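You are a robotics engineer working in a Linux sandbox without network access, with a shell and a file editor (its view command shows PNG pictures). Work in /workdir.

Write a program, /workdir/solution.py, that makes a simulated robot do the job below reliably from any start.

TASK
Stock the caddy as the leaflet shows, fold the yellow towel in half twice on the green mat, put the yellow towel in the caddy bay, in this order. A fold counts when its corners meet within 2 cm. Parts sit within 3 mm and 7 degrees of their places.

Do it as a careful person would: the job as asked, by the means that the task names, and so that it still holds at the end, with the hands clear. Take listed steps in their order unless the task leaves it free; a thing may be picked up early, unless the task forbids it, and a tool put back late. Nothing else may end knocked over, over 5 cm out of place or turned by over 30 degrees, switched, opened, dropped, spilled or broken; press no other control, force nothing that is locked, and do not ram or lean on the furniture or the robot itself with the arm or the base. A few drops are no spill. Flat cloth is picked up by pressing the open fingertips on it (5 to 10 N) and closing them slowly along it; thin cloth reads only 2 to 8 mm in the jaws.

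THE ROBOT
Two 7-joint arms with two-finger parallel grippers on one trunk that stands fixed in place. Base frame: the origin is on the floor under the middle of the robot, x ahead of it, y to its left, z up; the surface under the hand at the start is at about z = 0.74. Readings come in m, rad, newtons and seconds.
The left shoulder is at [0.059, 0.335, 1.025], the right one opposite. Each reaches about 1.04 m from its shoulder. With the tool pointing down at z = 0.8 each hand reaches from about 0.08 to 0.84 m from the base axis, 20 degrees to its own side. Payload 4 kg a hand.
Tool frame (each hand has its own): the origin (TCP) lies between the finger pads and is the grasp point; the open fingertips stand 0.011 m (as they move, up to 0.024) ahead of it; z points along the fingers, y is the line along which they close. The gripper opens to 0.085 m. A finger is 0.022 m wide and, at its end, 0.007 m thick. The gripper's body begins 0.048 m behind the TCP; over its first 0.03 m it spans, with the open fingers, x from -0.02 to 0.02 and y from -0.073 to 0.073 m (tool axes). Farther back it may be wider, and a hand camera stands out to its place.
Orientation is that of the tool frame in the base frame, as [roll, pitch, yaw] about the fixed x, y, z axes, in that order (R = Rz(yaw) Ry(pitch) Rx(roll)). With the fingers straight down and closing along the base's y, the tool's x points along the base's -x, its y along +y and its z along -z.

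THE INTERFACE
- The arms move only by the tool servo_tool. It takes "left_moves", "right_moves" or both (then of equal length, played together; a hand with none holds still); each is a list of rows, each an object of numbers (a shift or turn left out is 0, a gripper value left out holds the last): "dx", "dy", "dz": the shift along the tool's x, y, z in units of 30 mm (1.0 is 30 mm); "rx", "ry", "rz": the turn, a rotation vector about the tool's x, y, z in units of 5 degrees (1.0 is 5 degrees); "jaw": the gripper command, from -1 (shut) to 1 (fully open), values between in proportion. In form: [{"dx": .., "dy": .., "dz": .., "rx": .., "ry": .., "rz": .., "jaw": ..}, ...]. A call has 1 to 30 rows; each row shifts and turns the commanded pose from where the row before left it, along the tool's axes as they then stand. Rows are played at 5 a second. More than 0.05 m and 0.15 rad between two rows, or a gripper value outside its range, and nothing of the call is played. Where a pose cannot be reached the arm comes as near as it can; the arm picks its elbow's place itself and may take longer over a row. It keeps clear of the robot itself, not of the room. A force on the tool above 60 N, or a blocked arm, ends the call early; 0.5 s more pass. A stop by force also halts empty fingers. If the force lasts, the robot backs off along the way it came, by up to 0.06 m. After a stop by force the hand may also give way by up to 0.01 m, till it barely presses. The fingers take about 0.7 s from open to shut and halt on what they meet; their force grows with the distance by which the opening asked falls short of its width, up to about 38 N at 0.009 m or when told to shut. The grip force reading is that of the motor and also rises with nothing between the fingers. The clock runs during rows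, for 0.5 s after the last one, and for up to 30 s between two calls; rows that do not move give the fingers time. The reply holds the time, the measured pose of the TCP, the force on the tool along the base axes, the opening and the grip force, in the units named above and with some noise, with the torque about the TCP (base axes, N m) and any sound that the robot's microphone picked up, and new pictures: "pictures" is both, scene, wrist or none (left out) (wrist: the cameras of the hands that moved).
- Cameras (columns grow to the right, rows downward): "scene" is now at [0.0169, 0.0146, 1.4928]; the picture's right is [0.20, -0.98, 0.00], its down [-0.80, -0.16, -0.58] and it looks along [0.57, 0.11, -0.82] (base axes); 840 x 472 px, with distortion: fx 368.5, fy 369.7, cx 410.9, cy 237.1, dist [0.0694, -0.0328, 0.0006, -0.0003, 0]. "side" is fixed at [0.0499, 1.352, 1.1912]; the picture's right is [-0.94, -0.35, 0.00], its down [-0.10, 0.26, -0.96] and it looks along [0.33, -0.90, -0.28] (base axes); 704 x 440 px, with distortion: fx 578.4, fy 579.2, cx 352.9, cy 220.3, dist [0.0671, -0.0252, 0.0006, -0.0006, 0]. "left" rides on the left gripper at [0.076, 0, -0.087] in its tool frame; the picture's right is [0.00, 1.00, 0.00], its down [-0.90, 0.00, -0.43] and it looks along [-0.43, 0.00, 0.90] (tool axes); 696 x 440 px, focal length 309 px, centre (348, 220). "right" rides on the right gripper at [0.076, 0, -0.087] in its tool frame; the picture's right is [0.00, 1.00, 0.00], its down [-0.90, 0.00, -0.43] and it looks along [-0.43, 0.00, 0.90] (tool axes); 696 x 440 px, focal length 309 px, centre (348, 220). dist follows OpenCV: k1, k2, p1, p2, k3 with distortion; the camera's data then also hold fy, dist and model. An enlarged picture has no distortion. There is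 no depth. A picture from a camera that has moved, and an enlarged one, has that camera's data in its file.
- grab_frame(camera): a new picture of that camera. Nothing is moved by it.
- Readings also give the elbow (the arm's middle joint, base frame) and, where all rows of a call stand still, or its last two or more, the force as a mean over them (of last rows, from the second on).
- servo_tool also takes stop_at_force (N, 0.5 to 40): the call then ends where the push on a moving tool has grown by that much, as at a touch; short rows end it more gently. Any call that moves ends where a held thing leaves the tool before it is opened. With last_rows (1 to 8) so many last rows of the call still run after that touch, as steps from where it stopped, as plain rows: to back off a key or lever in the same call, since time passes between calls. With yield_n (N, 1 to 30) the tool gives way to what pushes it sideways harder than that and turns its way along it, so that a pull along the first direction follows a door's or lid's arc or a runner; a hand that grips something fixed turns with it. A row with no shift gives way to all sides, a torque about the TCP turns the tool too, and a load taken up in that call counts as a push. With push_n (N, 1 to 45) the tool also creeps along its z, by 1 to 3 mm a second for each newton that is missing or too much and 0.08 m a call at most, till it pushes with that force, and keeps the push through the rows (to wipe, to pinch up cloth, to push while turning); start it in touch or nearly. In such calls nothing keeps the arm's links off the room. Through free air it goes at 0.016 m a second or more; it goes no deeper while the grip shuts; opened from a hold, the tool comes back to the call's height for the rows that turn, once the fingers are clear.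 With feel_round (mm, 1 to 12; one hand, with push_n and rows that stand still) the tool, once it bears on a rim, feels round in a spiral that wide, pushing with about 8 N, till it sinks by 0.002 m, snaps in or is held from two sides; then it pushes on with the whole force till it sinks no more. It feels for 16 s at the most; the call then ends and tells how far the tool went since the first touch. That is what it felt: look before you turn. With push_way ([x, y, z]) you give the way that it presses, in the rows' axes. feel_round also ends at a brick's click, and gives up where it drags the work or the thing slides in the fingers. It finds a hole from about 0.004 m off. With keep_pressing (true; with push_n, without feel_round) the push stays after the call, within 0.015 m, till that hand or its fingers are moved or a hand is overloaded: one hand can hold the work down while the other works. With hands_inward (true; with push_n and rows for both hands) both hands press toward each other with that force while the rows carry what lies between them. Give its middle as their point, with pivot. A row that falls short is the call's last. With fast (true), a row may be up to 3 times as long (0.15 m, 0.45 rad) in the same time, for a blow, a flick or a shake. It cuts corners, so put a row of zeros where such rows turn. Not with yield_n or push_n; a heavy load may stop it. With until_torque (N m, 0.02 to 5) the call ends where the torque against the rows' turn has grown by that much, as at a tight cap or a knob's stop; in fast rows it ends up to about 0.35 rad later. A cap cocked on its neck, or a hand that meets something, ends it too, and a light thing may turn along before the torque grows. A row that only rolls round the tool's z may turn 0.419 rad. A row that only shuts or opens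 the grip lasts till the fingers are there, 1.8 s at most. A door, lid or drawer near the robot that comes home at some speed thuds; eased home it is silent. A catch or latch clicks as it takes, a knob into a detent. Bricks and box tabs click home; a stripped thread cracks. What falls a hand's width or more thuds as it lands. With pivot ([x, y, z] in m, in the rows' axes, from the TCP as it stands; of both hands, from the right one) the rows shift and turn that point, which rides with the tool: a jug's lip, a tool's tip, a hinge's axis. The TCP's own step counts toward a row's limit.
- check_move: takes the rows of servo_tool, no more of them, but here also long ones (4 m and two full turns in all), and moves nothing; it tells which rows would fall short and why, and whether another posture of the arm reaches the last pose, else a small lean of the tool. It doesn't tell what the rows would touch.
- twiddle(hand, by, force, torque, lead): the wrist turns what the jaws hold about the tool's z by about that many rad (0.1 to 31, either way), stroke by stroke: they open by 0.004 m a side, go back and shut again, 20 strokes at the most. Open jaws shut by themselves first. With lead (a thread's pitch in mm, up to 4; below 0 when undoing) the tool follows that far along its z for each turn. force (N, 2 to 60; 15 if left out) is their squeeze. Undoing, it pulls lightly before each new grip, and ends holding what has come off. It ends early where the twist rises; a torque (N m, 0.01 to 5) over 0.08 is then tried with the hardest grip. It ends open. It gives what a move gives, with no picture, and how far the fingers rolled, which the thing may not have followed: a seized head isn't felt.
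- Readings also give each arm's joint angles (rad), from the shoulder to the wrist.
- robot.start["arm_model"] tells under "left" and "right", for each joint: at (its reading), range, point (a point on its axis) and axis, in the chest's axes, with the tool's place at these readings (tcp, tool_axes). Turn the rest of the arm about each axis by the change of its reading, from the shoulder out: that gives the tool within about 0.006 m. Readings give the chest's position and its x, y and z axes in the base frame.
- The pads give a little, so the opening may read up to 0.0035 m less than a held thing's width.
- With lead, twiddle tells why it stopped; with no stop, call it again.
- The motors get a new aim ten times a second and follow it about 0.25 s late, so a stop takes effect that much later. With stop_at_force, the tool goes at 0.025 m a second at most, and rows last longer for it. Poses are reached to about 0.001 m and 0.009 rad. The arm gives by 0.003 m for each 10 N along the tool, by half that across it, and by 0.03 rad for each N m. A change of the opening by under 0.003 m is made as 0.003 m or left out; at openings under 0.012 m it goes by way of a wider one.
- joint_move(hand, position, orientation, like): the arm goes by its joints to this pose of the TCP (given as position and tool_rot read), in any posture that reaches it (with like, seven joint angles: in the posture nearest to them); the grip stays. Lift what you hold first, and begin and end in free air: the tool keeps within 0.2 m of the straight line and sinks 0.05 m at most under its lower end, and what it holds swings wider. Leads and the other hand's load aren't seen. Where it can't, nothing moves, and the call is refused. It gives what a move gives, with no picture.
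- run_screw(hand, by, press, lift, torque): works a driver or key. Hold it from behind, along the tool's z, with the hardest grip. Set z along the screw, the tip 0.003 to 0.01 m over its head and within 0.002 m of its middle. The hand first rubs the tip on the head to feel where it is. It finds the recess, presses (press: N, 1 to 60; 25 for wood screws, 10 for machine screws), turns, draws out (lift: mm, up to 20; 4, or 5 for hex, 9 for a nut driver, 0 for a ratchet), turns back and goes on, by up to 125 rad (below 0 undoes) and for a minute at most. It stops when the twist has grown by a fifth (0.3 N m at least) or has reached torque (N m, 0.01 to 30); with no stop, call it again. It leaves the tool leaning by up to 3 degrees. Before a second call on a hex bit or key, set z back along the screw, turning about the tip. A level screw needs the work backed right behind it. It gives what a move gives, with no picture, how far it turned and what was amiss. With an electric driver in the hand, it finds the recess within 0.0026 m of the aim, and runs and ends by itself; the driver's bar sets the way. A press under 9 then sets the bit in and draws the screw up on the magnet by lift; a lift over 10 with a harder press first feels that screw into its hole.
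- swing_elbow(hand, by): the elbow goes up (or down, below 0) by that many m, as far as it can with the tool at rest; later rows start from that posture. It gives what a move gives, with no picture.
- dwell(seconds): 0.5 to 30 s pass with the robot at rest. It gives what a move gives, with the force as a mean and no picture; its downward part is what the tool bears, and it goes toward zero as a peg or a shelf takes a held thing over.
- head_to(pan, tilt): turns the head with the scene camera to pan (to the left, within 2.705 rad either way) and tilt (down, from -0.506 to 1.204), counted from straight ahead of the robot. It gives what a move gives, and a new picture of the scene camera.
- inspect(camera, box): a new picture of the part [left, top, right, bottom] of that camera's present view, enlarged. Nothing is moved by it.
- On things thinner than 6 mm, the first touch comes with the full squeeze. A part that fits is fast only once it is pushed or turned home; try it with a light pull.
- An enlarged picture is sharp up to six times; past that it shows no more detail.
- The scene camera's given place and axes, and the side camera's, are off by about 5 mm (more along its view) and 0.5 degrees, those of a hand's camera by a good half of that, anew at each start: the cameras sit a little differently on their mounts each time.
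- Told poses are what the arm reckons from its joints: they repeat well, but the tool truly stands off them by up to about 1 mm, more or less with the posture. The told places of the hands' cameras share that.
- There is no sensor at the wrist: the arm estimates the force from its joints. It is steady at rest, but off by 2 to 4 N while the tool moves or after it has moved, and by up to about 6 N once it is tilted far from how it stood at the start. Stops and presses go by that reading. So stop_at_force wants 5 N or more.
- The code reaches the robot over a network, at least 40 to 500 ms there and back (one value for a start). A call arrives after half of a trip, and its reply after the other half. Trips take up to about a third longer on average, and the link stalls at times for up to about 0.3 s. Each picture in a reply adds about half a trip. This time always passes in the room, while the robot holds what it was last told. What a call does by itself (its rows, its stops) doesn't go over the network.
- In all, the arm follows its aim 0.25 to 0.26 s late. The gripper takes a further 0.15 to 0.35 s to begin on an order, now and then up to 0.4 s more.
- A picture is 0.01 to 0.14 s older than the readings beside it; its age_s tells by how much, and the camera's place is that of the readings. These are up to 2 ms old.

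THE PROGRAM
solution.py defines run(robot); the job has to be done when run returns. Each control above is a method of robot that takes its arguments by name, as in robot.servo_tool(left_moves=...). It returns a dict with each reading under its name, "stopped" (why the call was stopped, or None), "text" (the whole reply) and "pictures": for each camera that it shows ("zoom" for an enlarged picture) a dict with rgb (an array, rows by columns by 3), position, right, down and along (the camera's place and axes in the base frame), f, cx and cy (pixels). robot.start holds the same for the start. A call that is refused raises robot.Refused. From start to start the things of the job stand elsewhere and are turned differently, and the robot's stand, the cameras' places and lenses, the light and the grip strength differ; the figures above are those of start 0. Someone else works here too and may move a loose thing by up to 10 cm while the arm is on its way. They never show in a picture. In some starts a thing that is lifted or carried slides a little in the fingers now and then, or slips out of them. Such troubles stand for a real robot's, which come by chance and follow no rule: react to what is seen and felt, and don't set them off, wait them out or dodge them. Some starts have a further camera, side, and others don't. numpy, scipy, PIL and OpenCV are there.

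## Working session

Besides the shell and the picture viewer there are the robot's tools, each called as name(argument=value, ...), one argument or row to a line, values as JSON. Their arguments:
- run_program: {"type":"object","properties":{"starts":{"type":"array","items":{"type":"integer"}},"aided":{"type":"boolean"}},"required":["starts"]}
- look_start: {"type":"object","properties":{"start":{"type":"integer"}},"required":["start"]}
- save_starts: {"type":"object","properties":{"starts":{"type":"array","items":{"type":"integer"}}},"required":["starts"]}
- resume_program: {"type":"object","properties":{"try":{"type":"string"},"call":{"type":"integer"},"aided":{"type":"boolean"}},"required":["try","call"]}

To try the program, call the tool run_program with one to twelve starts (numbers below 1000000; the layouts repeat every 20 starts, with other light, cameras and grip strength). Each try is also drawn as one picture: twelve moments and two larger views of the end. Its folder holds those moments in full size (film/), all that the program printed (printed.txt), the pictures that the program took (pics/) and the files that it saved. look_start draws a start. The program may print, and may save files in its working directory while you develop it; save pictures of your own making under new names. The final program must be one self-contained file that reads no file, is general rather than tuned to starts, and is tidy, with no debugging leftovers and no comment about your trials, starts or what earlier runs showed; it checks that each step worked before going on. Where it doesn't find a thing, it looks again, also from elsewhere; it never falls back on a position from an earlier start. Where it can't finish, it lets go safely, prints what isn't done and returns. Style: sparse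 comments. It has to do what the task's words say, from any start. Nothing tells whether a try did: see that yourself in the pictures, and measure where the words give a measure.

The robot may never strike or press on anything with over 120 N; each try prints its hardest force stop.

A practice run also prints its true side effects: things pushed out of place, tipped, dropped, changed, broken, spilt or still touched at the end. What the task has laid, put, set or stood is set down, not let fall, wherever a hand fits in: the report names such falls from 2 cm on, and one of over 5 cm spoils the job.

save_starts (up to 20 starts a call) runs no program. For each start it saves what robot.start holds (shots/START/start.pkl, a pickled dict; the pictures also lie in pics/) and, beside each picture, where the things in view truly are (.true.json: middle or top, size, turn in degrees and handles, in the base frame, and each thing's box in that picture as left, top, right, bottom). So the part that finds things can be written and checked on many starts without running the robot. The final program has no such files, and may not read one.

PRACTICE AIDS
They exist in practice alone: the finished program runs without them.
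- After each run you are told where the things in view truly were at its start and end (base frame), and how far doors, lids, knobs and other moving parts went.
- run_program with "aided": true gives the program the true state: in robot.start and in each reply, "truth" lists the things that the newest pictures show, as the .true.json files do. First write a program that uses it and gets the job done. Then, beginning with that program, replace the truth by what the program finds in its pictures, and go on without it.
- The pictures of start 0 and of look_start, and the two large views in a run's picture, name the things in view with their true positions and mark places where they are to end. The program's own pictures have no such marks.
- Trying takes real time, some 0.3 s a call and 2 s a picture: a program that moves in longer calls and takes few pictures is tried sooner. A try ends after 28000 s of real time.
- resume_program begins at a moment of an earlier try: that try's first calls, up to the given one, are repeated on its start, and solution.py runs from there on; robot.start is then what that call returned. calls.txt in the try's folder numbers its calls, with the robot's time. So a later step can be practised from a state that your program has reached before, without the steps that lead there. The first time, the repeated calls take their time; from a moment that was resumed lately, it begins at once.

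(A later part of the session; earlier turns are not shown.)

```bash
cd /workdir; cat src/cloth.py src/shop.py
```

```text
MAT_HALF = np.array([0.22, 0.21])
SIDES = np.array([0.298, 0.326])
AREA = 0.295 * 0.32


def left_of(v):
    return np.array([-v[1], v[0]])


def find_mat(view):
    """The middle of the green mat, and how well it matches."""
    plan = Plan((0.55, 0.2), 0.55, 0.004, MAT)
    rg, _, light = chroma(view.sample(plan.points), 0.6)
    green = np.clip((0.1 - rg) / 0.08, 0, 1) * (light > 15)
    offset = np.abs(Plan((0, 0), 0.26, plan.step, 0).points[..., :2]) - MAT_HALF
    inner, outer = ((offset.max(-1) // 0.03 == k).astype(np.float32) for k in (-1, 0))
    score = cv2.filter2D(green, -1, inner / inner.sum() - outer / outer.sum(), borderType=cv2.BORDER_CONSTANT)
    return plan.points.reshape(-1, 3)[score.argmax(), :2], float(score.max())


class Cloth:
    """The towel's outline on a level plan, anticlockwise in steps of 2 mm; within masks what may belong to it."""

    def __init__(self, view, mat, plan, within=True):
        self.plan = plan
        around = Plan(mat, 0.19, 0.004, MAT)
        rg, gb, light = chroma(view.sample(around.points), 0.5)
        green = (light > 15) & (rg < np.percentile(rg[light > 15], 10) + 0.06)
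        mat_rg, mat_gb = np.median(rg[green]), np.median(gb[green])
        rg, gb, self.light = chroma(view.sample(plan.points))
        rg, gb = rg - mat_rg, gb - mat_gb
        on_mat = (np.abs(plan.points[..., :2] - mat) < MAT_HALF - 0.015).all(-1)
        yellow = (gb > 0.42) & (rg > 0.12) & (rg < 0.65) | on_mat & (rg > 0.18) & (gb > 0.15)
        self.mask = ndimage.binary_fill_holes(largest(closed(opened(yellow & within, 2), 2)))
        self.area = self.mask.sum() * plan.step ** 2
        self.found = self.area > 0.0006
        if not self.found:
            return
        self.depth = ndimage.distance_transform_edt(self.mask) * plan.step
        rim = ndimage.gaussian_filter1d(plan.xy(outline(self.mask)), 1.5, axis=0, mode="wrap")
        if np.sum(rim[:, 0] * np.roll(rim[:, 1], -1) - rim[:, 1] * np.roll(rim[:, 0], -1)) < 0:
            rim = rim[::-1]
        run = np.r_[0, np.cumsum(np.linalg.norm(np.diff(rim, axis=0), axis=1))]
        self.rim = np.c_[tuple(np.interp(np.arange(0, run[-1], 0.002), run, c) for c in rim.T)]
        self.centre = plan.points[self.mask][:, :2].mean(0)

    def inside(self, xy):
        c = self.plan.cell(xy)
        return ndimage.map_coordinates(self.depth, [c[..., 1], c[..., 0]], order=1)

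    def bend(self, k):
        """The left turn of the outline at each point, between chords of k points."""
        a, b = self.rim - np.roll(self.rim, k, 0), np.roll(self.rim, -k, 0) - self.rim
        return np.arctan2(a[:, 0] * b[:, 1] - a[:, 1] * b[:, 0], (a * b).sum(1))

    def tips(self):
        """Points that stick out: index on the outline, and how much each is like a free corner."""
        near, mid, far = self.bend(6), self.bend(14), self.bend(30)
        both = near + mid
        peaks = np.flatnonzero((both == ndimage.maximum_filter1d(both, 21, mode="wrap")) & (both > 0.7))
        odd = ((near - 1.4) ** 2 + (mid - 1.5) ** 2 + (far - 1.55) ** 2) / 0.35 ** 2
        return [(i, float(np.exp(-odd[i] / 2))) for i in peaks]

    def inward(self, i):
        n = len(self.rim)
        return left_of(unit(self.rim[(i + 14) % n] - self.rim[i - 14]))

    def stray(self, i, j):
        """How far the outline from i on to j strays from a straight line."""
        part = np.roll(self.rim, -i, 0)[:(j - i) % len(self.rim) + 1]
        return float(np.abs((part - part[0]) @ left_of(unit(part[-1] - part[0]))).max())

    def farthest(self, way, near=None, reach=1.0):
        """The point of the outline that lies farthest this way, within reach of near; None if there is none."""
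        rim = self.rim[np.linalg.norm(self.rim - (self.centre if near is None else near), axis=1) < reach] if self.found else []
        return rim[np.argmax(rim @ way)] if len(rim) else None

    def edge_before(self, xy, inward):
        """Where a fingertip that slides inward through xy first meets the cloth."""
        along, aside = (self.rim - xy) @ inward, (self.rim - xy) @ left_of(inward)
        lane = (np.abs(aside) < 0.011) & (along > -0.04) & (along < 0.02)
        return xy + inward * (along[lane].min() if lane.any() else -0.008)

    def foothold(self, corner, closing, w):
        """The point nearest to the corner at which both fingertips rest on cloth."""
        grid = corner + np.mgrid[-0.07:0.07:0.002, -0.07:0.07:0.002].reshape(2, -1).T
        tips = np.array([s * (w / 2 + 0.003) * closing + t * left_of(closing) for s in (-1, 1) for t in (-0.007, 0.007)])
        lack = np.maximum(0.003 - self.inside(grid[:, None] + tips), 0).sum(1)
        return grid[np.argmin(np.linalg.norm(grid - corner, axis=1) + 12 * lack)]

    def legs(self, i):
        """Where the straight stretches of the outline on both sides of point i end."""
        n = len(self.rim)
        reach = [max(k for k in range(5, min(155, n // 2), 5) if k == 5 or self.stray(*(i, (i + s * k) % n)[::s]) < 0.007) for s in (1, -1)]
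        return (i + reach[0]) % n, (i - reach[1]) % n

    def quad(self):
        """The corners, anticlockwise, of the four straight lines along the middle parts of the outline's sides."""
        angle = np.radians(cv2.minAreaRect(self.rim.astype(np.float32))[2])
        ends = [np.argmax(self.rim @ heading(angle + np.pi / 4 + k * np.pi / 2)) for k in range(4)]
        lines = []
        for i, j in zip(np.roll(ends, 1), ends):
            n = max((j - i) % len(self.rim), 5)
            vx, vy, x, y = cv2.fitLine(np.roll(self.rim, -i, 0)[n // 8:n - n // 8].astype(np.float32), cv2.DIST_L1, 0, 1e-4, 1e-4).ravel()
            lines.append(np.cross((x, y, 1), (x + vx, y + vy, 1)))
        corners = np.cross(lines, np.roll(lines, -1, 0))
        return corners[:, :2] / (corners[:, 2:] + 1e-12)

    def flaws(self):
        """How far the outline stays short of each of these corners, and how far it strays from the lines at most."""
        quad = self.quad()
        stray = max(abs(cv2.pointPolygonTest(quad.astype(np.float32), tuple(map(float, p)), True)) for p in self.rim)
        return np.linalg.norm(self.rim - quad[:, None], axis=-1).min(1), stray

    def reach(self, xy, way, lanes):
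        """How far the cloth reaches this way from xy, as the median over lanes given by their shifts from xy."""
        found = []
        for shift in lanes:
            d = self.rim - xy - shift
            found += [(d @ way)[np.abs(d @ left_of(way)) < 0.002].max(initial=-1)]
        return float(np.median(found))

    def box(self):
        """The sides of the smallest rectangle round it, short one first."""
        return np.sort(cv2.minAreaRect(self.rim.astype(np.float32))[1])

    def frame(self, way):
        """The corners of the flat towel's rectangle that fits the outline best; where it could slide, it overhangs toward way."""
        base, half, best = np.radians(cv2.minAreaRect(self.rim.astype(np.float32))[2]), SIDES / 2 + 0.001, (-np.inf,)
        for angle in base + np.radians(np.add.outer((0, 90), np.arange(-10, 10.1, 0.5)).ravel()):
            axes = np.array([heading(angle), left_of(heading(angle))])
            q = self.rim @ axes.T
            low, high = np.percentile(q, (5, 95), axis=0)
            for share in itertools.product((0, 0.5, 1), repeat=2):
                middle = low + half + np.array(share) * (high - low - 2 * half)
                off = (np.abs(q - middle) - half).max(1)
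                score = np.mean(np.exp(-(off / 0.004) ** 2) - 30 * np.maximum(off - 0.003, 0)) + 0.1 * np.tanh((middle @ axes - self.centre) @ way / 0.008)
                if score > best[0]:
                    best = score, (middle + half * [(1, 1), (-1, 1), (-1, -1), (1, -1)]) @ axes
        return best[1]

    def lacks(self, way):
        """For each corner of that rectangle: how far the outline stays short of it, where, and in which direction."""
        nearest = [(corner, self.rim[np.linalg.norm(self.rim - corner, axis=1).argmin()]) for corner in self.frame(way)]
        return [(norm(corner - xy) * (self.inside(corner[None])[0] < 0.001), xy, unit(corner - xy)) for corner, xy in nearest]

    def lane(self, xy, out):
        """Where a stroke that runs out near xy crosses the outline, moved aside until it starts well within the cloth."""
        for shift in sorted(np.arange(-0.03, 0.031, 0.002), key=abs):
            start = xy + shift * left_of(out) - 0.04 * out
            if self.inside(start - np.outer((0, 0.02), out)).min() > 0.016:
                return start + out * self.reach(start, out, np.outer(np.linspace(-0.004, 0.004, 3), left_of(out)))


class Unfinished(Exception):
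    pass


class Bench(Body):
    """The robot at the table: where things stand, and moves that keep clear of them."""

    def __init__(self, robot):
        super().__init__(robot)
        self.mount = {h: np.zeros(6) for h in HANDS}
        self.caddy = None
        self.loose, self.stocked = [], []

    def look(self, hand):
        return View(self.note(self.robot.grab_frame(camera=hand))["pictures"][hand]).corrected(self.mount[hand])

    def hole(self, i):
        return placed(self.caddy, HOLES[i, :2])

    def posts(self):
        """What stands on the table, as upright cylinders; the strip behind the caddy is left to the leaflet."""
        parts = self.loose + [(LEAFLET[i], self.hole(i)) for i in self.stocked]
        walls = np.r_[np.linspace((-1, 1), (1, 1), 24), np.linspace((-1, -1), (1, -1), 24), np.linspace((-1, -1), (-1, 1), 18)] * (CADDY_HALF - 0.008)
        return np.array([(*xy, kind.radius, FLOOR + kind.height) for kind, xy in parts] + [(*xy, 0.008, 0.774) for xy in placed(self.caddy, walls)] +
                        [(*placed(self.caddy, (0.27 + 0.27 * (z - TABLE), y)), 0.02, z) for y in np.arange(-0.3, 0.2, 0.02) for z in (0.8, 0.9, 1.005)])

    def route(self, hand, p, R, w, load=None):
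        """Waypoints up, across and down to a pose, as low as the things on the table allow; load is the radius and the drop of a held part."""
        posts, ends = self.posts(), ((self.pos(hand), self.rot(hand)), (p, R))
        for z in np.arange(min(q[2] for q, _ in ends), 1.2, 0.015):
            tops = [(q, S) if z <= q[2] else (at(q, z), reaching(hand, at(q, z), *yaw_lean(S))) for q, S in ends]
            line = np.linspace(*(unwound(hand, *top) for top in tops), 24)[1:-1]
            balls = np.concatenate([hand_balls(q[:3], down(q[3], q[4:]), max(w, self.width(hand))) for q in line])
            if gap_to_posts(balls, posts) > 0.015 and (not load or gap_to_posts(np.c_[line[:, :2], line[:, 2] - load[1], np.zeros(len(line))], posts + [0, 0, load[0] + 0.01, 0]) > 0.015):
                break
        return [tops[0], (*tops[1], None if load else w), (p, R)]

    def fly(self, hand, p, R, w, speed=0.24):
        self.go({hand: self.route(hand, p, R, w)}, speed)
        return norm(self.pos(hand) - p) < 0.004

    def park(self, hand):
        p = at(self.caddy[:2] + (-0.05, 0.42), 1.05) if hand == "left" else np.array([0.42, self.caddy[1] - 0.25, 1.05])
        self.fly(hand, p, reaching(hand, p, outward(hand, p) + np.pi), MAX_OPEN)

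    def scene_views(self):
        """Pictures of the table from the head, turned more and more ways."""
        yield View(self.note(self.robot.grab_frame(camera="scene"))["pictures"]["scene"])
        aside = {h: at((0.35, 1.5 * SHOULDER[h][1]), 1.12) for h in HANDS}
        self.go({h: [self.leaning(h, at(self.pos(h), 1.12)), (p, reaching(h, p, outward(h, p) + np.pi))] for h, p in aside.items()})
        for pan in (0.0, -0.5, 0.5):
            yield View(self.note(self.robot.head_to(pan=pan, tilt=0.95))["pictures"]["scene"])

    def find_caddy(self):
        for view in self.scene_views():
            self.caddy, match = caddy_guess(view)
            if match > 0.7:
                return
        raise Unfinished("the caddy was not found")

    def calibrate(self, hand):
        """Looks at the caddy's empty holes from several sides, which places both the caddy and the hand's camera."""
        self.park(HANDS[hand == "left"])
        for attempt in range(3):
            block, views = at(placed(self.caddy, BLOCK_MIDDLE), BLOCK), []
            for yaw, distance in ((-1.5, 0.13), (0, 0.2), (1.5, 0.13), (-0.7, 0.16), (0.7, 0.16))[:3 + 2 * attempt]:
                self.fly(hand, *eye_pose(hand, block, outward(hand, block) + np.pi + yaw, distance), MAX_OPEN)
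                views.append(self.look(hand))
            fit = mount_error(views, self.caddy)
            if fit:
                self.mount[hand], self.caddy = fit
                return
            self.park(hand)
            self.find_caddy()
        raise Unfinished("the caddy's holes were not found")


class Stocker(Bench):
    """Moves the parts into the caddy with the right hand."""

    def parts_view(self):
        return PartsView(self.look("right"), placed(self.caddy, (0.04, -0.23)), self.width("right"))

    def survey_parts(self):
        wanted = [kind for i, kind in enumerate(LEAFLET) if i not in self.stocked]
        views = []
        for y in (-0.235, -0.17, -0.3):
            for x in (0.16, 0.02, -0.13):
                self.fly("right", *eye_pose("right", at(placed(self.caddy, (x, y)), 0.8), np.pi / 2, 0.31, 0.0), MAX_OPEN)
                views.append(self.parts_view())
            self.loose = find_parts(views, wanted, placed(self.caddy, (0.03, -0.21)), self.caddy)
            if len(self.loose) == len(wanted):
                break
        plugs = [xy for kind, xy in self.loose if kind is PLUG]
        if len(plugs) == 2:
            self.rack_turn = bearing(plugs[0] - plugs[1])

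    def plan_grip(self, i, xy):
        """The hand's orientation at the part and at its hole, such that both are in reach and clear of the other things."""
        kind, posts = LEAFLET[i], self.posts()

        def ways(p, w, lean, yaws):
            for yaw in yaws:
                R = down(yaw, -lean * heading(yaw))
                if abs(roll("right", p, yaw)) < 2.5 and in_reach("right", p, R, 0.02) and in_reach("right", p + 0.06 * UP, R, 0.01):
                    gap = min(gap_to_posts(hand_balls(p - s * R[:, 2], R, w), posts[(posts[:, 3] > 0.78)]) for s in (0, 0.03, 0.06))
                    yield 0.05 * abs(roll("right", p, yaw)) + 100 * max(0, 0.015 - gap), yaw, R

        # The leaflet shows the plugs' flats along the caddy's sides.
        twist = self.caddy[2] - self.rack_turn if kind is PLUG else 0.0
        yaws, options = np.radians(np.arange(0, 360, 10)), []
        for lean in (0, 0.1, -0.1, 0.2, -0.2, 0.3, -0.3, 0.4, -0.4, 0.5, 0.6):
            if options and min(o[0] for o in options) < abs(lean):
                break
            takes = ways(at(xy, kind.foot + kind.grip), kind.freed + 0.008, lean, yaws)
            puts = list(ways(at(self.hole(i), FLOOR + kind.grip), kind.freed, lean, yaws + twist))
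            options += [(a[0] + b[0] + abs(lean) + 0.02 * abs(a[1] - b[1]), a[2], b[2]) for a in takes for b in puts
                        if kind is not PLUG or abs(wrap(6 * (b[1] - a[1] - twist))) < 0.1]
        if not options:
            raise Unfinished("the " + kind.name + " is out of reach")
        return min(options, key=lambda o: o[0])[1:]

    def holds_part(self, kind):
        return abs(self.width("right") - kind.held) < 0.004

    def back_off(self, kind):
        p, R = self.pos("right"), self.rot("right")
        self.move("right", w=kind.freed)
        self.move("right", p - max(0.065, kind.height - kind.grip + 0.045) * R[:, 2], speed=0.1)

    def take(self, kind, xy, R):
        above = at(xy, kind.foot + kind.height)
        self.fly("right", *eye_pose("right", above, yaw_lean(R)[0], 0.09, 0.07), 0.07)
        views = [self.parts_view()]
        xy, match = pinpoint(views, kind, xy)
        log("   top", kind.name, mm(xy), "%.2f" % match)
        w = kind.freed + 0.008
        self.fly("right", at(xy, kind.foot + kind.grip) - 0.075 * R[:, 2], R, max(w, 0.05), speed=0.15)
        views.append(self.parts_view())
        xy, match = pinpoint(views, kind, xy)
        last = likeness(views[1:], kind, xy[None], 0.0015)[0]
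        log("   near", (1000 * xy).round(1), "%.2f %.2f" % (match, last))
        if match < 0.07 or last < 0.03:
            return False
        p = at(xy, kind.foot + kind.grip)
        self.go({"right": [(p - 0.06 * R[:, 2], R, w), (None,), (p,)]}, speed=0.1)
        if norm(self.pos("right") - p) < 0.003:
            self.move("right", w=0.0)
        log("   shut", self.width("right"), self.force("right"), mm(self.pos("right") - p))
        if not self.holds_part(kind):
            self.back_off(kind)
            return False
        self.move("right", p + 0.035 * UP, speed=0.08)
        return self.holds_part(kind)

    def sight_hole(self, i):
        """Updates the caddy's pose from the holes that the right hand's camera sees; False if they aren't there."""
        empty = [j for j in range(len(HOLES)) if j not in self.stocked]
        found = find_holes(self.look("right"), self.caddy, empty, 0.008)
        log("   holes", {j: (1000 * (xy - self.hole(j))).round(1).tolist() for j, xy in found.items()})
        if found:
            self.caddy = fitted(self.caddy, found)
        return bool(found)

    def put(self, i, R):
        kind = LEAFLET[i]
        self.go({"right": self.route("right", at(self.hole(i), BLOCK + 0.018 + kind.grip), R, kind.held, (kind.radius, kind.grip))}, speed=0.15)
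        if not self.holds_part(kind):
            return False
        self.sight_hole(i)
        seated = lambda: self.pos("right")[2] - kind.grip < FLOOR + 0.013
        for _ in range(3):
            self.move("right", at(self.hole(i), BLOCK + 0.014 + kind.grip), R, speed=0.05)
            self.move("right", at(self.hole(i), FLOOR - 0.002 + kind.grip), speed=0.025, stop_at_force=7)
            log("   in", mm(self.pos("right") - at(self.hole(i), FLOOR + kind.grip)), self.force("right"), self.width("right"))
            if not self.holds_part(kind):
                return False
            if not seated():
                self.play({"right": [{"jaw": -1}] * 3}, push_n=8, feel_round=5, push_way=(R.T @ -UP).tolist())
                log("   felt", mm(self.pos("right") - at(self.hole(i), FLOOR + kind.grip)))
            if seated():
                self.back_off(kind)
                return True
            self.move("right", self.pos("right") + 0.015 * UP, speed=0.05)
            self.sight_hole(i)
        raise Unfinished("the " + kind.name + " would not go into its hole")

    def stands_in_hole(self, i):
        """Looks whether the part is in its hole, and takes the caddy's place from it."""
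        kind = copy.copy(LEAFLET[i])
        kind.foot = FLOOR
        view = self.parts_view()
        xy, match = pinpoint([view], kind, self.hole(i))
        log("   stands", (1000 * (xy - self.hole(i))).round(1), "%.2f" % match)
        return match > 0.03

    def stock_part(self, i):
        kind = LEAFLET[i]
        for _ in range(5):
            places = [j for j, (k, _) in enumerate(self.loose) if k is kind]
            if places:
                xy = self.loose.pop(places[0])[1]
                take, put = self.plan_grip(i, xy)
                self.loose.append((kind, xy))
                log("==", i, kind.name, self.state["clock"], [np.degrees([yaw_lean(R)[0], norm(yaw_lean(R)[1])]).round().tolist() for R in (take, put)])
                taken = self.take(kind, xy, take)
                if taken:
                    self.loose.pop()
                if taken and self.put(i, put) and self.stands_in_hole(i):
                    self.stocked.append(i)
                    return
            self.survey_parts()
        raise Unfinished("the " + kind.name + " is not in the caddy")

    def stock(self):
        self.rack_turn = np.pi / 2
        self.survey_parts()
        log("loose", [(k.name[:4], mm(xy)) for k, xy in self.loose])
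        for i in range(len(LEAFLET)):
            self.stock_part(i)
```

```bash
cd /workdir; cat exp/dbg.py exp/r1.py exp/r2.py exp/r3.py exp/res2.py exp/s1.py; cat mk.sh mk4.sh sm.sh; cat pts.py
```

```text
def log(*a):
    import re
    with open("log.txt", "a") as f:
        print(re.sub(r"np.float64\(([^)]*)\)", r"\1", " ".join(map(str, a))).split("; the commanded")[0], file=f)


def thing(b, name):
    for t in b.state.get("truth", []):
        if t["name"] == name:
            return t


def towel(b):
    return thing(b, "yellow towel")


def mm(v):
    return np.round(np.asarray(v, float) * 1000).astype(int).tolist()


def show(b, tag="", hands=HANDS):
    s = b.state
    log(tag, "t", s["clock"], (s.get("stopped") or "")[:70])
    for h in hands:
        y, l = yaw_lean(b.rot(h))
        log("   ", h, mm(s[h + "_position"]), "yaw %.0f lean %.0f" % (np.degrees(y), np.degrees(norm(l))), "F", s[h + "_force"], "w", s[h + "_gripper_width"], "g", s[h + "_grasp_force"])
    t = towel(b)
    if t:
        log("    towel", mm(t["own_corners"]), t["lies_open"], t["top_z"])


def snap(b, name, reply, cam):
    cv2.imwrite(name + ".jpg", reply["pictures"][cam]["rgb"][:, :, ::-1])


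STARTS = {0: [0.508, 0.193, 1.005], 1: [0.45, 0.095, 1.029], 2: [0.453, 0.084, 1.061], 3: [0.452, 0.084, 1.046], 4: [0.527, 0.132, 0.983], 5: [0.376, 0.025, 1.019], 6: [0.446, 0.108, 1.071], 7: [0.416, 0.197, 1.076], 8: [0.447, 0.108, 1.051], 9: [0.376, 0.011, 0.992], 10: [0.437, 0.143, 1.067], 11: [0.449, 0.097, 1.047], 12: [0.454, 0.074, 1.091], 13: [0.52, 0.159, 1.017], 14: [0.455, 0.068, 1.055], 15: [0.451, 0.093, 1.083], 16: [0.514, 0.176, 1.03], 17: [0.505, 0.2, 1.036], 18: [0.375, 0.033, 1.035], 19: [0.449, 0.097, 1.035]}


def which(robot):
    return min(STARTS, key=lambda k: norm(np.subtract(STARTS[k], robot.start["left_position"])))


def drawing(name, v, c, marks=()):
    im = v.sample(c.plan.points)[:, :, ::-1].copy()
    for p in marks:
        cv2.circle(im, tuple(map(int, c.plan.cell(p))), 5, (255, 0, 0), 2)
    im = im[::-1, ::-1].copy()
    n = c.plan.n - 1
    for i, q in c.tips():
        p = (n - c.plan.cell(c.rim[i])).astype(int)
        cv2.circle(im, tuple(map(int, p)), 3, (0, 0, 255), 1)
        cv2.putText(im, '%d' % (q * 100), (int(p[0]) + 4, int(p[1])), 0, 0.45, (255, 255, 255), 1)
    im = im[50:-50, 50:-50].copy()
    cv2.putText(im, '%.2f' % (c.area / .09), (320, 16), 0, 0.6, (255, 255, 255), 2)
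    cv2.imwrite(name + ".jpg", im)


_note = Body.note


def note(self, reply):
    for line in reply.get("text", "").split("\n"):
        if not line.startswith(("clock", "left_", "right_", "chest", "head", "left joints", "right joints", "taken")) and "times; it has" not in line and "stops so far" not in line and line:
            log("      >", reply.get("clock"), line[:260])
    return _note(self, reply)


Body.note = note


def report(b):
    ts = b.state.get("truth", [])
    c = thing(b, "tractor caddy")
    if c:
        pose = np.r_[c["centre"][:2], np.radians(c["yaw"] + 90)]
        for t in ts:
            if "foot_top_z" in t and t is not c:
                d = local(pose, np.array(t["centre"][:2])) - HOLES[:, :2]
                i = np.argmin(np.linalg.norm(d, axis=1))
                log("TRUE", t["name"][:12], i, mm(d[i]), t["foot_top_z"][0], t["tilt"], t["yaw"] if "spark" in t["name"] else "")


ROUNDS = 16


def nearest_corner(b, p):
    t = towel(b)
    if not t:
        return None
    d = np.array(t["own_corners"])[:, :len(p)] - p
    i = int(np.argmin(np.linalg.norm(d, axis=1)))
    return i, mm(d[i])


def hanging(b):
    b.note(b.robot.grab_frame(camera="scene"))
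    t = towel(b)
    if t:
        log("   hanging", mm(np.array(t["own_corners"]) - [0, 0, MAT]))


def aims(b, grips):
    t = towel(b)
    if t:
        c = np.array(t["own_corners"])[:, :2]
        log("   aims", {h: [(mm((p - g.xy - g.w / 2 * g.closing) @ g.closing), mm((p - g.xy) @ left_of(g.closing))) for p in c] for h, g in grips.items()}, [(round(g.yaw, 2), g.side) for g in grips.values()])


def gaps(b, tag, way, side, fresh=False):
    if fresh:
        b.note(b.robot.grab_frame(camera="scene"))
    t = towel(b)
    if not t:
        return log("   gaps", tag, "no truth")
    c = np.array(t["own_corners"])
    d = np.linalg.norm(c[:, None] - c, axis=-1)
    q = np.c_[c[:, :2] @ way, c[:, :2] @ side, c[:, 2] - MAT]
    if d.max() < 0.1:
        o = np.argsort(q[:, 2])
        log("   gaps", tag, "max", mm(d.max()), [(int(i), mm(q[i] - q[o[0]] * [1, 1, 0])) for i in o])
    else:
        pairs = min((((0, 1), (2, 3)), ((0, 3), (1, 2))), key=lambda p: d[p[0]] + d[p[1]])
        pairs = [sorted(p, key=lambda i: q[i, 2]) for p in sorted(pairs, key=lambda p: -q[p[0], 1])]
        log("   gaps", tag, [((int(i), int(j)), mm(q[j] - q[i])) for i, j in pairs])


def zoom(b, h, name, box=(98, 60, 598, 380)):
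    r = b.note(b.robot.inspect(camera=h, box=list(box)))
    cv2.imwrite(name + ".jpg", r["pictures"]["zoom"]["rgb"][:, :, ::-1])


def corner_zoom(b, cloth, name=None):
    import pickle
    px = b.view.project(at(cloth.farthest(unit((-1, 1))) + (0.015, -0.015), MAT + 0.005))
    box = [int(px[0] - 58), int(px[1] - 37), int(px[0] + 58), int(px[1] + 37)]
    r = b.note(b.robot.inspect(camera="left", box=box))
    v = View(r["pictures"]["zoom"]).corrected(b.mount["left"])
    name = name or "cz%02d" % b.round
    pickle.dump((r["pictures"]["zoom"], b.mount["left"], towel(b) and towel(b)["own_corners"]), open(name + ".pkl", "wb"))
    cv2.imwrite(name + ".jpg", v.rgb[:, :, ::-1])


def state(b, tag, cloth=None):
    """Per true corner: where it is, how far it is drawn in from the outline's ideal corner, and its height."""
    cloth = cloth or b.survey_towel()
    t = towel(b)
    quad, (short, stray) = cloth.quad(), cloth.flaws()
    out = []
    for k in np.argsort([wrap(bearing(q - cloth.centre)) for q in quad]):
        q = quad[k]
        name = "nf"[int(q[0] > cloth.centre[0])] + "rl"[int(q[1] > cloth.centre[1])]
        if t:
            c = np.array(t["own_corners"])
            i = np.argmin(np.linalg.norm(c[:, :2] - q, axis=1))
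            out.append("%s%d r%d z%d s%d" % (name, i, mm(norm(c[i, :2] - q)), mm(c[i, 2] - MAT), mm(min(short[k], 1))))
    log("  *", tag, "%.2f" % (cloth.area / AREA), mm(cloth.box()), "stray", mm(stray), " | ".join(out))
    return cloth


def corner_pics(b, tag, cloth):
    ims = []
    for q in sorted(cloth.quad(), key=lambda q: wrap(bearing(q - cloth.centre))):
        px = b.view.project(at(q + 0.02 * unit(cloth.centre - q), MAT))
        x, y = int(np.clip(px[0], 60, 630)), int(np.clip(px[1], 40, 400))
        ims.append(cv2.resize(b.robot.inspect(camera="left", box=[x - 58, y - 37, x + 58, y + 37])["pictures"]["zoom"]["rgb"][:, :, ::-1], (420, 268), interpolation=cv2.INTER_AREA))
    cv2.imwrite(tag + ".jpg", np.hstack(ims))


def run(robot):
    b = Stocker(robot)
    b.find_caddy()
    for h in HANDS:
        b.calibrate(h)
        log("cal", h, mm(b.caddy), (1000 * b.mount[h]).round(1))
    b.stock()
    b.park("right")
    b.note(robot.grab_frame(camera="scene"))
    report(b)


def run(robot):
    b = Folder(robot)
    view = View(robot.start["pictures"]["scene"])
    b.find_caddy()
    guess = b.caddy
    for h in HANDS:
        b.calibrate(h)
    b.mat = find_mat(view)[0] + (b.caddy - guess)[:2]
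    log("cal", [b.mount[h].round(5).tolist() for h in HANDS], b.caddy.round(4).tolist(), b.mat.round(4).tolist())
    b.stocked = list(range(8))
    try:
        b.fold()
    except Unfinished as e:
        log("UNFINISHED", e)
    bay = at(placed(b.caddy, BAY), FLOOR)
    b.park("right")
    b.fly("left", *eye_pose("left", bay, outward("left", bay) + np.pi, 0.2, 0.0), MAX_OPEN)
    cv2.imwrite("it99.jpg", b.look("left").sample(Plan(bay, 0.19, 0.001, 0.75).points)[::-1, ::-1, ::-1])
    gaps(b, "end", X, Y)


class Job(Stocker, Folder):
    pass


def run(robot):
    b = Job(robot)
    view = View(robot.start["pictures"]["scene"])
    b.find_caddy()
    guess = b.caddy
    for h in HANDS:
        b.calibrate(h)
    b.mat = find_mat(view)[0] + (b.caddy - guess)[:2]
    log("cal", [b.mount[h].round(5).tolist() for h in HANDS], b.caddy.round(4).tolist(), b.mat.round(4).tolist())
    try:
        b.stock()
        b.park("right")
        b.note(robot.grab_frame(camera="scene"))
        report(b)
        b.fold()
    except Unfinished as e:
        log("UNFINISHED", e)
    bay = at(placed(b.caddy, BAY), FLOOR)
    b.park("right")
    b.fly("left", *eye_pose("left", bay, outward("left", bay) + np.pi, 0.2, 0.0), MAX_OPEN)
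    cv2.imwrite("it99.jpg", b.look("left").sample(Plan(bay, 0.19, 0.001, 0.75).points)[::-1, ::-1, ::-1])
    gaps(b, "end", X, Y)


def resumed(robot):
    b = Folder(robot)
    key = min(POINTS, key=lambda k: abs(POINTS[k][0] - robot.start["clock"]))
    m, c, mat = POINTS[key][1]
    b.key = key
    b.mount, b.caddy, b.mat = {h: np.array(x) for h, x in zip(HANDS, m)}, np.array(c), np.array(mat)
    log("cal", m, c, mat)
    log("from", key)
    b.stocked = list(range(8))
    b.dice, b.let_go_at, b.round, b.laid, b.ironed = np.random.default_rng(0), [], 0, X, []
    for h in HANDS:
        if b.width(h) < 0.012:
            b.jaw[h] = -1.0
    return b


def status(b, folds):
    cloth = b.survey_towel()
    short, stray = cloth.flaws()
    t = towel(b)
    log("===", b.round, b.state["clock"], "folds", folds, "area %.2f" % (cloth.area / AREA), "box", mm(cloth.box()), "short", mm(np.minimum(short, 1)), "stray", mm(stray), t["lies_open"], mm(t["own_corners"]))
    drawing("it%02d" % b.round, b.view, cloth)
    b.round += 1
    return cloth


def bay_picture(b):
    bay = at(placed(b.caddy, BAY), FLOOR)
    b.park("right")
    b.fly("left", *eye_pose("left", bay, outward("left", bay) + np.pi, 0.2, 0.0), MAX_OPEN)
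    cv2.imwrite("it99.jpg", b.look("left").sample(Plan(bay, 0.19, 0.001, 0.75).points)[::-1, ::-1, ::-1])
    gaps(b, "end", X, Y)


def run(robot):
    b = resumed(robot)
    cloth = status(b, 0)
    state(b, "", cloth)
    b.first_fold(b.line_grips(cloth.quad(), SKEW, (0.021, 0.021)))
    cloth = status(b, 1)
    b.second_fold(b.line_grips(cloth.quad(), np.pi / 2, (0.02, 0.011)), cloth.box()[1])
    cloth = status(b, 2)
    corner_zoom(b, cloth)
    b.carry(cloth)
    bay_picture(b)
#!/bin/bash
cat "$@" > /workdir/solution.py
python3 -m py_compile /workdir/solution.py
#!/bin/sh
# mk4.sh exp.py "dict"
{ echo; echo; echo "POINTS = $(cat exp/points.json)"; echo "V = dict($2)"; cat exp/res2.py "$1"; } > tmp/_x.py && ./mk2.sh tmp/_x.py
#!/bin/bash
# sm.sh RUN : one line per round
for d in $(ls -d runs/$1_start* | sort -t t -k3 -n); do echo "## ${d##*start}"; grep -E "^===|pinched|LOST|UNFIN|NO TIP|NOT|gaps (fold|bay|end)|   best|ironed" $d/log.txt | sed -e 's/^=== \([0-9]*\) [0-9.]* folds \([0-9]\) area/@\1 f\2/; s/ [0-9.]* \[\[.*//; s/ *pinched / /; s/0\.00\([0-9]\)/\1./g; s/, /,/g; s/   gaps / /; s/box //; s/short //; s/stray //; s/ *ironed \(.\).*/I\1/; s/ *best [0-9.]* (array(\[\(.\).*\]),\(.\).*/ w\1\2/; s/ *best 0.100.*//' | tr '\n' ' ' | sed 's/@/\n/g' | sed -e '/^$/d' | cut -c1-${2:-170}; done
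# pts.py RUN start:round ...  -> adds resume points (the call before the survey picture of that round) to exp/points.json
import sys, json, os, re
path = 'exp/points.json'
P = json.load(open(path)) if os.path.exists(path) else {}
run = sys.argv[1]
for t in sys.argv[2:]:
    s, r = t.split(':')
    d = 'runs/%s_start%s' % (run, s)
    L = open(d + '/log.txt').read().split('\n')
    cal = eval([l for l in L if l.startswith('cal')][0][4:].replace('] [', '], ['))
    clock = float([l for l in L if l.startswith('=== %s ' % r)][0].split()[2])
    calls = [(int(l.split()[0]), float(l.split()[1])) for l in open(d + '/calls.txt') if re.match(r'\d+ [\d.]+ s', l)]
    n, c = min(calls, key=lambda c: abs(c[1] - clock - 0.1))
    P['%s_start%s:%d' % (run, s, n)] = [c, cal]
    print('%s_start%s' % (run, s), n, c)
json.dump(P, open(path, 'w'))
```

```bash
cd /workdir; cp src/towel.py towel_v067.py.bak; cat exp/points.json | head -c 1500; echo; ls tmp | head -80; ls runs/065_start5 runs/065_start5/pics | head -60; cat exp/carry.py | head -80
```

```text
{"065_start5:69": [145.1, [[[0.00065, 0.00082, -0.00441, -0.00102, 0.00061, 0.00021], [0.00024, 0.00306, 0.00093, -0.00098, 0.00025, 9e-05]], [0.4752, -0.2095, 0.0008], [0.5032, 0.1345]]], "065_start7:74": [160.2, [[[0.00047, -0.00307, 0.00279, 0.00025, -4e-05, -7e-05], [-0.00021, 0.00065, 0.00094, 0.0, -0.0003, -0.0001]], [0.4749, -0.0097, -0.0009], [0.5029, 0.3423]]], "065_start10:129": [273.6, [[[-0.00029, -0.003, 0.0023, 0.00103, -0.00015, -5e-05], [0.00169, 0.00067, -0.00491, -0.00036, 0.00038, 2e-05]], [0.4252, -0.0608, -0.0002], [0.4532, 0.2912]]], "065_start11:101": [218.6, [[[-0.00097, 0.00025, 0.00123, -0.00062, -0.00102, -0.00037], [0.00035, -0.00079, 0.00406, 0.00019, 0.00114, 0.00046]], [0.4745, -0.1092, -0.0], [0.5025, 0.2348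]]], "065_start4:144": [304.2, [[[0.00247, 0.00109, -0.00205, -0.00046, 0.00084, 0.00021], [0.00137, 0.00043, 0.00933, -3e-05, 0.00121, 0.00043]], [0.525, -0.0586, -0.0017], [0.557, 0.2934]]], "065_start9:207": [435.9, [[[-0.0032, -0.0003, 0.00069, -1e-05, -0.00062, -9e-05], [0.0005, -0.00081, 0.00072, 0.00076, 8e-05, -1e-05]], [0.4755, -0.2102, 0.0006], [0.5035, 0.1378]]], "065_start2:163": [339.3, [[[0.0012, -0.00062, -0.00152, 8e-05, 0.00109, 0.00037], [0.00182, 0.00039, 0.00498, 0.0, 0.00111, 0.00035]], [0.5754, -0.1094, -0.0015], [0.6114, 0.2226]]], "065_start8:213": [486.4, [[[-0.0017, 0.0002, -0.00774, -0.00039, -0.00108, -0.00032], [0.0002, -0.00263, 0.00087, 0.0013, 0.00034, 0.00014]], [0.5249, -0.0601, -0.0044], [0.5569, 0.2879]]],
_v.py
_x.py
big.py
c1.py
cal.pkl
f
f2.sh
fake.py
fake2.py
lib.py
m.png
m0.png
m12.png
m16.png
m4.png
m8.png
mklib.sh
o1.txt
obs.pkl
p1.py
p2.py
p3.py
p4.py
t1.py
t2.py
t3.py
t4.py
t5.py
t_lacks.py
towel_old.py
truth.txt
runs/065_start5:
calls.txt
cz07.jpg
cz07.pkl
film
film.png
it00.jpg
it01.jpg
it02.jpg
it03.jpg
it04.jpg
it05.jpg
it06.jpg
it07.jpg
it99.jpg
log.txt
pics
printed.txt
solution.py
zb05.jpg
zb06.jpg
zg05.jpg
zg06.jpg

runs/065_start5/pics:
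000_left.json
000_left.png
000_right.json
000_right.png
000_scene.json
000_scene.png
000_side.json
000_side.png
001_scene.json
001_scene.png
005_left.json
005_left.png
008_left.json
008_left.png
010_left.json
010_left.png
014_right.json
014_right.png
017_right.json
017_right.png
019_right.json
019_right.png
023_left.json
023_left.png
026_left.json
026_left.png
039_left.json
039_left.png
042_left.json
042_left.png
043_right.json
043_right.png
061_left.json
061_left.png
064_left.json


def heel_pose(g, w, tilt, z):
    R = down(g.yaw, tilt * g.closing + g.side * heading(g.yaw))
    across = R[:, 1] * np.sign(R[:2, 1] @ g.closing)
    return at(g.xy + g.w * g.closing, MAT + z + 0.011 * abs(np.sin(g.side))) - w / 2 * across - tip(w) * R[:, 2], R


def clamp(b, grips, stack=0.004):
    tilt = {h: stack / (g.w + 0.007) for h, g in grips.items()}
    b.go({h: [heel_pose(g, g.w, tilt[h], z) for z in (0.035, 0.01)] for h, g in grips.items()}, speed=0.1)
    paths = {}
    for h, g in grips.items():
        widths = np.linspace(g.w, 0.014, 6)
        paths[h] = [(*heel_pose(g, g.w, tilt[h], 0.01), g.w)] * 4 + [(*heel_pose(g, v, tilt[h], 0.01), w) for v, w in zip(widths, list(widths[1:]) + [0.014])]
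    b.go(paths, push_n=5)
    log("   down", [round(1000 * (b.fingertips(h)[2] - MAT), 1) for h in grips], [round(b.force(h)[2], 1) for h in grips], [grips[h].side for h in grips])
    b.go({h: [(b.pos(h) + at(0.004 * k * grips[h].closing, z / 1000), None, 0.0) for k, z in ((0, 0.5), (0.5, 1), (1, 1.5), (1, 1.5), (1, 2), (1, 2), (1, 6), (1, 12), (1, 20))] for h in grips})


def gentle(b, grips, height=0.0085):
    tilt = {h: (height - 0.0005) / (g.w + 0.007) for h, g in grips.items()}
    b.go({h: [heel_pose(g, g.w, tilt[h], z) for z in (0.035, height)] for h, g in grips.items()}, speed=0.07)
    b.go({h: [(heel_pose(g, v, tilt[h], height)[0], None, v) for v in np.linspace(g.w, 0.014, 5)[1:]] + [(heel_pose(g, 0.004, tilt[h], height)[0], None, 0.0)] * 6 for h, g in grips.items()})


def deepen(b, grips, rise=0.016):
    log("   first", [b.width(h) for h in grips])
    p = {h: b.pos(h) for h in grips}
    b.go({h: [(p[h] + at(0.008 * g.closing, rise),)] + [(None, None, 0.016)] * 5 for h, g in grips.items()}, speed=0.05)
    b.go({h: [(p[h] + at(0.016 * g.closing, -0.001),)] + [(None, None, 0.0)] * 5 + [(p[h] + at(0.016 * g.closing, 0.02),)] for h, g in grips.items()}, speed=0.04)


VARIANTS = {"A": ((0.03, 0.03), None), "B": ((0.03, 0.026), clamp), "C": ((0.026, 0.022), clamp), "D": ((0.034, 0.03), clamp),
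            "E": ((0.021, 0.021), lambda b, g: (gentle(b, g), deepen(b, g)))}


def take_square(b, cloth, name):
    depths, how = VARIANTS[name]
    posts = b.posts()
    quad = cloth.quad()
    k = np.argmin((quad + np.roll(quad, -1, 0))[:, 0])
    v = unit(quad[k] - quad[(k + 1) % 4])
    u = -left_of(v)
    lanes = np.linspace(-0.01, 0.01, 3)

    def toe(cloth, front, s, inset):
        xy = front + s * v * (cloth.reach(front, s * v, np.outer(lanes, u)) - inset)
        return xy - u * (cloth.reach(xy, -u, np.outer(lanes, v) * 0.7) + 0.007)

    front = cloth.centre - u * (cloth.reach(cloth.centre, -u, np.outer(lanes, v)) - 0.025)
    insets = dict(zip(HANDS, (0.019, 0.015)))
    grips = best_pair(*(Grip(toe(cloth, front, s, insets[h]), u, depth + 0.007, 0.15).ways(h, posts) for h, s, depth in zip(HANDS, (1, -1), depths)))[0]
    b.hover(grips)
    for h, s in zip(HANDS, (1, -1)):
        close = Cloth(b.look(h), b.mat, Plan(cloth.centre, 0.14, 0.001, MAT + 0.005))
        xy = toe(close, front, s, insets[h])
        log("   toe moved", mm([(xy - grips[h].xy) @ u, (xy - grips[h].xy) @ v]))
        grips[h].xy = xy
    if how:
        how(b, grips)
    else:
        b.pinch(grips)
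    log("   variant", name, [b.width(h) for h in grips])
    return u, v, 0.165 - max(depths)


def mat_cycle(b, name):
    cloth = b.survey_towel()
    drawing("it%02d" % b.round, b.view, cloth)
    u, v, drop = take_square(b, cloth, name)
    bar = Bar(b)
    end = np.array([max(b.mat[0] - 0.16, 0.41), b.mat[1] - 0.06])
    bar.go((bar.middle + 0.03 * X, 0.08), (bar.middle + 0.09 * X, drop + 0.02), (end + (drop + 0.02) * X, drop + 0.05), angle=np.pi / 2, speed=0.1)
    hanging(b)
    bar.lay(end, -X, drop, 0.02, 0.012)
    b.let_go({h: -X for h in HANDS}, 0.02, 0.0)
    gaps(b, "free " + name, -X, Y, True)
```

```bash
cd /workdir; cat tmp/mklib.sh; cat tmp/fake2.py | head -60; cat tmp/t5.py | head -30; cat runs/067_start5/log.txt runs/067_start7/log.txt 2>/dev/null | cut -c1-260; ls runs | tail -8
```

```text
cd /workdir; cat src/base.py src/see.py src/caddy.py src/parts.py src/cloth.py > tmp/lib.py
# dry run of the towel moves on a drawn towel, to find slips in the code and rows out of reach
import sys,os,time; sys.path.insert(0,'/workdir/tmp')
from fake import *
import solution as S
os.makedirs('/workdir/tmp/f',exist_ok=True); os.chdir('/workdir/tmp/f')
def pic(b,hand,poly):
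    R=b.rot(hand); p=b.pos(hand)
    j=dict(position=p+R@[.076,0,-.087],right=R@[0,1,0],down=R@[-.9,0,-.43],along=R@[-.43,0,.9],f=309,cx=348,cy=220,rgb=np.zeros((440,696,3),np.uint8))
    j['rgb'][:]=(70,80,65); v=S.View(j)
    cv2.fillPoly(v.rgb,[np.round(v.project([S.at(q,.744) for q in poly])).astype(np.int32)],(200,150,50)); return v
def rect(x0,x1,y0,y1): return [(x0,y0),(x1,y0),(x1,y1),(x0,y1)]
for k in map(int,sys.argv[1:]):
    r=Fake(k,[]); b=S.Folder(r); c=np.array(S.thing(b,'tractor caddy')['centre']); b.caddy=np.r_[c[:2],0]; m=b.mat=c[:2]+[.025,.345]
    b.stocked=list(range(8)); b.dice=np.random.default_rng(0); b.let_go_at=[]; b.round=0
    st={}; b.look=lambda h: pic(b,h,st['p'])
    old=r.servo_tool; worst=[1,1]
    def servo(**kw):
        if 'stop_at_force' in kw: kw={h:v[:2] for h,v in kw.items() if 'moves' in h}; kw={h:[dict(x,**{a:x[a]*.1 for a in('dx','dy','dz','rx','ry','rz')}) for x in v] for h,v in kw.items()}
        n=max(len(v) for h,v in kw.items() if 'moves' in h)
        for i in range(n):
            out=old(**{h:v[i:i+1] for h,v in kw.items() if 'moves' in h}); b.state.update(out)
            B={h:S.hand_balls(b.pos(h),b.rot(h),b.width(h)) for h in S.HANDS}
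            g=min(S.gap_to_posts(B[h][4:],b.posts()) for h in B); gb=S.gap_between(*[np.r_[B[h],S.arm_balls(h,b.pos(h),b.rot(h))] for h in B])
            rr=max(abs(S.roll(h,b.pos(h),S.yaw_lean(b.rot(h))[0])) for h in B)
            if g<.004 or gb<.01 or rr>2.8: print('   ',st['t'],'gap',round(g,3),round(gb,3),'roll',round(rr,2),S.mm(b.pos('left')),S.mm(b.pos('right')))
        return out
    r.servo_tool=servo; t=time.time(); print(k,m)
    x0=max(m[0]-.19,.3)+.025; st['p']=rect(x0,x0+.3,m[1]-.15,m[1]+.15); st['t']='shake'
    b.shake_out(b.survey_towel()); st['t']='spread'
    cl=b.survey_towel(); b.let_go_at=[np.array(st['p'][1]),np.array(st['p'][2])]; sp,w,f=b.choose_pair(cl); b.pinch(cl,sp,w); b.spread(S.Bar(b)); st['t']='f1'
    cl=b.survey_towel(); sp,w,f=b.choose_pair(cl); b.pinch(cl,sp,w); xc=np.clip(.52,m[0]-.04,m[0]+.04)
    st['p']=S.placed(np.array([xc,m[1]-.11,S.SKEW]),rect(-.15,.15,0,.15)); r1=b.first_fold(S.Bar(b)); st['t']='f2'
    tc=b.tail_corners; x1=max(m[0]-.18,.36)
    def tc2(*a): st['p']=rect(x1,x1+.15,m[1]-.165,m[1]-.015); return tc(*a)
    b.tail_corners=tc2; r2=b.second_fold(b.survey_towel()); st['t']='carry'; r3=b.carry(b.survey_towel()); print('  ',f,r1,r2,r3,'%.0fs'%(time.time()-t))
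from t1 import *
import pickle
cal=pickle.load(open('tmp/cal.pkl','rb'))
def things(s):
    d={}
    for f in glob.glob(f'shots/{s%20}/pics/*.true.json'):
        for t in json.load(open(f))['things']: d[t['name'],str(t.get('centre'))]=t
    return list(d.values())
if __name__=='__main__':
  out=[]
  for name in ('mix oil bottle','fuel stabilizer bottle','grease jar','plug socket','tire gauge','long spark plug'):
    c=[]
    for s in range(20,32):
        for cam in HANDS:
            for f in sorted(glob.glob(f'runs/019_start{s}/pics/*_{cam}.png'))[1:6 if cam=='right' else 4]:
                v=load(f).corrected(cal[s,cam])
                for t in things(s):
                    if t['name']!=name: continue
                    p=np.array(t['centre']); px=v.project([at(p,z) for z in t['foot_top_z']])
                    if (px>10).all() and (px<[686,300]).all(): c.append((norm(px[0]-px[1]),v,t))
    c.sort(key=lambda x:-x[0])
    for _,v,t in c[:2]:
        p=np.array(t['centre']); e=at(left_of(unit((p-v.pos)[:2])),0)
        zz,yy=np.mgrid[0.14:-0.01:-0.0002,-0.03:0.03:0.0002]
        im=v.sample(at(p,t['foot_top_z'][0])+zz[...,None]*UP+yy[...,None]*e)[:,:,::-1].copy()
        for z in range(0,140,10):
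            cv2.line(im,(0,700-5*z),(12,700-5*z),(255,255,255),1); cv2.putText(im,str(z),(14,704-5*z),0,.4,(255,255,255),1)
        for y in range(-20,21,10): cv2.line(im,(150+5*y,735),(150+5*y,750),(255,255,255),1)
        d=v.pos-p; cv2.putText(im,'el %.0f'%np.degrees(np.arctan2(d[2],norm(d[:2]))),(200,20),0,.6,(255,255,255),2)
        out.append(im)
cal [[0.00047, -0.00307, 0.00279, 0.00025, -4e-05, -7e-05], [-0.00021, 0.00065, 0.00094, 0.0, -0.0003, -0.0001]] [0.4749, -0.0097, -0.0009] [0.5029, 0.3423]
from 065_start7:74
=== 0 161.2 folds 0 area 1.01 box [296, 338] short [1, 6, 2, 8] stray 12 0.96 [[619, 498, 743], [648, 210, 743], [329, 191, 755], [300, 476, 745]]
  *  1.01 [296, 338] stray 12 nr2 r12 z13 s2 | fr1 r10 z1 s8 | fl0 r6 z1 s1 | nl3 r3 z3 s6
   centre left moved [-1, 0] edge 323
   centre right moved [-12, 1] edge 331
   aims {'left': [(159, 11), (150, -278), (-169, -256), (-161, 31)], 'right': [(170, 261), (162, -29), (-157, -6), (-149, 280)]} [(-1.44, 0.0), (-1.44, -0.05)]
   down [1.8, 2.1] [6.0, 5.3] [0.0, -0.05]
   pinched [0.0023, 0.0021]
   hanging [[610, 524, 25], [329, 450, 37], [322, 480, 40], [606, 546, 26]]
   gaps fold1 [((0, 3), [0, 0, 4]), ((1, 2), [-1, 3, 7])]
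   dragged [(3.1, 2.8), (3.2, 3.6)]
   gaps rolled [((0, 3), [8, 1, 4]), ((1, 2), [6, 5, 7])]
=== 1 204.1 folds 1 area 0.54 box [172, 307] short [8, 9, 1, 1] stray 6 0.51 [[647, 401, 743], [360, 322, 747], [366, 317, 754], [650, 393, 747]]
   centre left moved [-1, -26] edge 301
   centre right moved [-3, 5] edge 299
   aims {'left': [(146, -11), (-152, -11), (-148, -18), (146, -20)], 'right': [(147, 144), (-151, 144), (-146, 138), (148, 136)]} [(-1.3, 0.0), (1.84, 0.2)]
   down [1.8, 3.8] [4.3, 5.6] [0.0, 0.2]
   pinched [0.0053, 0.0021]
   hanging [[304, 343, 27], [291, 348, 29], [278, 341, 36], [321, 339, 34]]
   gaps fold2 max 17 [(3, [0, 0, 1]), (0, [-3, 0, 3]), (1, [-6, 10, 8]), (2, [-5, 8, 15])]
=== 2 246.4 folds 2 area 0.29 box [161, 179] short [6, 15, 7, 3] stray 11 0.26 [[441, 345, 745], [438, 355, 750], [439, 353, 757], [444, 345, 743]]
   toe moved [0, -1]
   toe moved [-2, 4]
   pinched [0.0097, 0.0028]
   hanging [[395, 127, 1], [516, -104, 6], [499, 70, 176], [400, 126, 16]]
   gaps bay [((0, 3), [-2, 4, 17]), ((2, 1), [-128, -162, 5])]
   gaps end [((0, 3), [2, 4, 17]), ((2, 1), [128, -162, 5])]
065_start4
065_start5
065_start6
065_start7
065_start8
065_start9
066_start5
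067_start7
```

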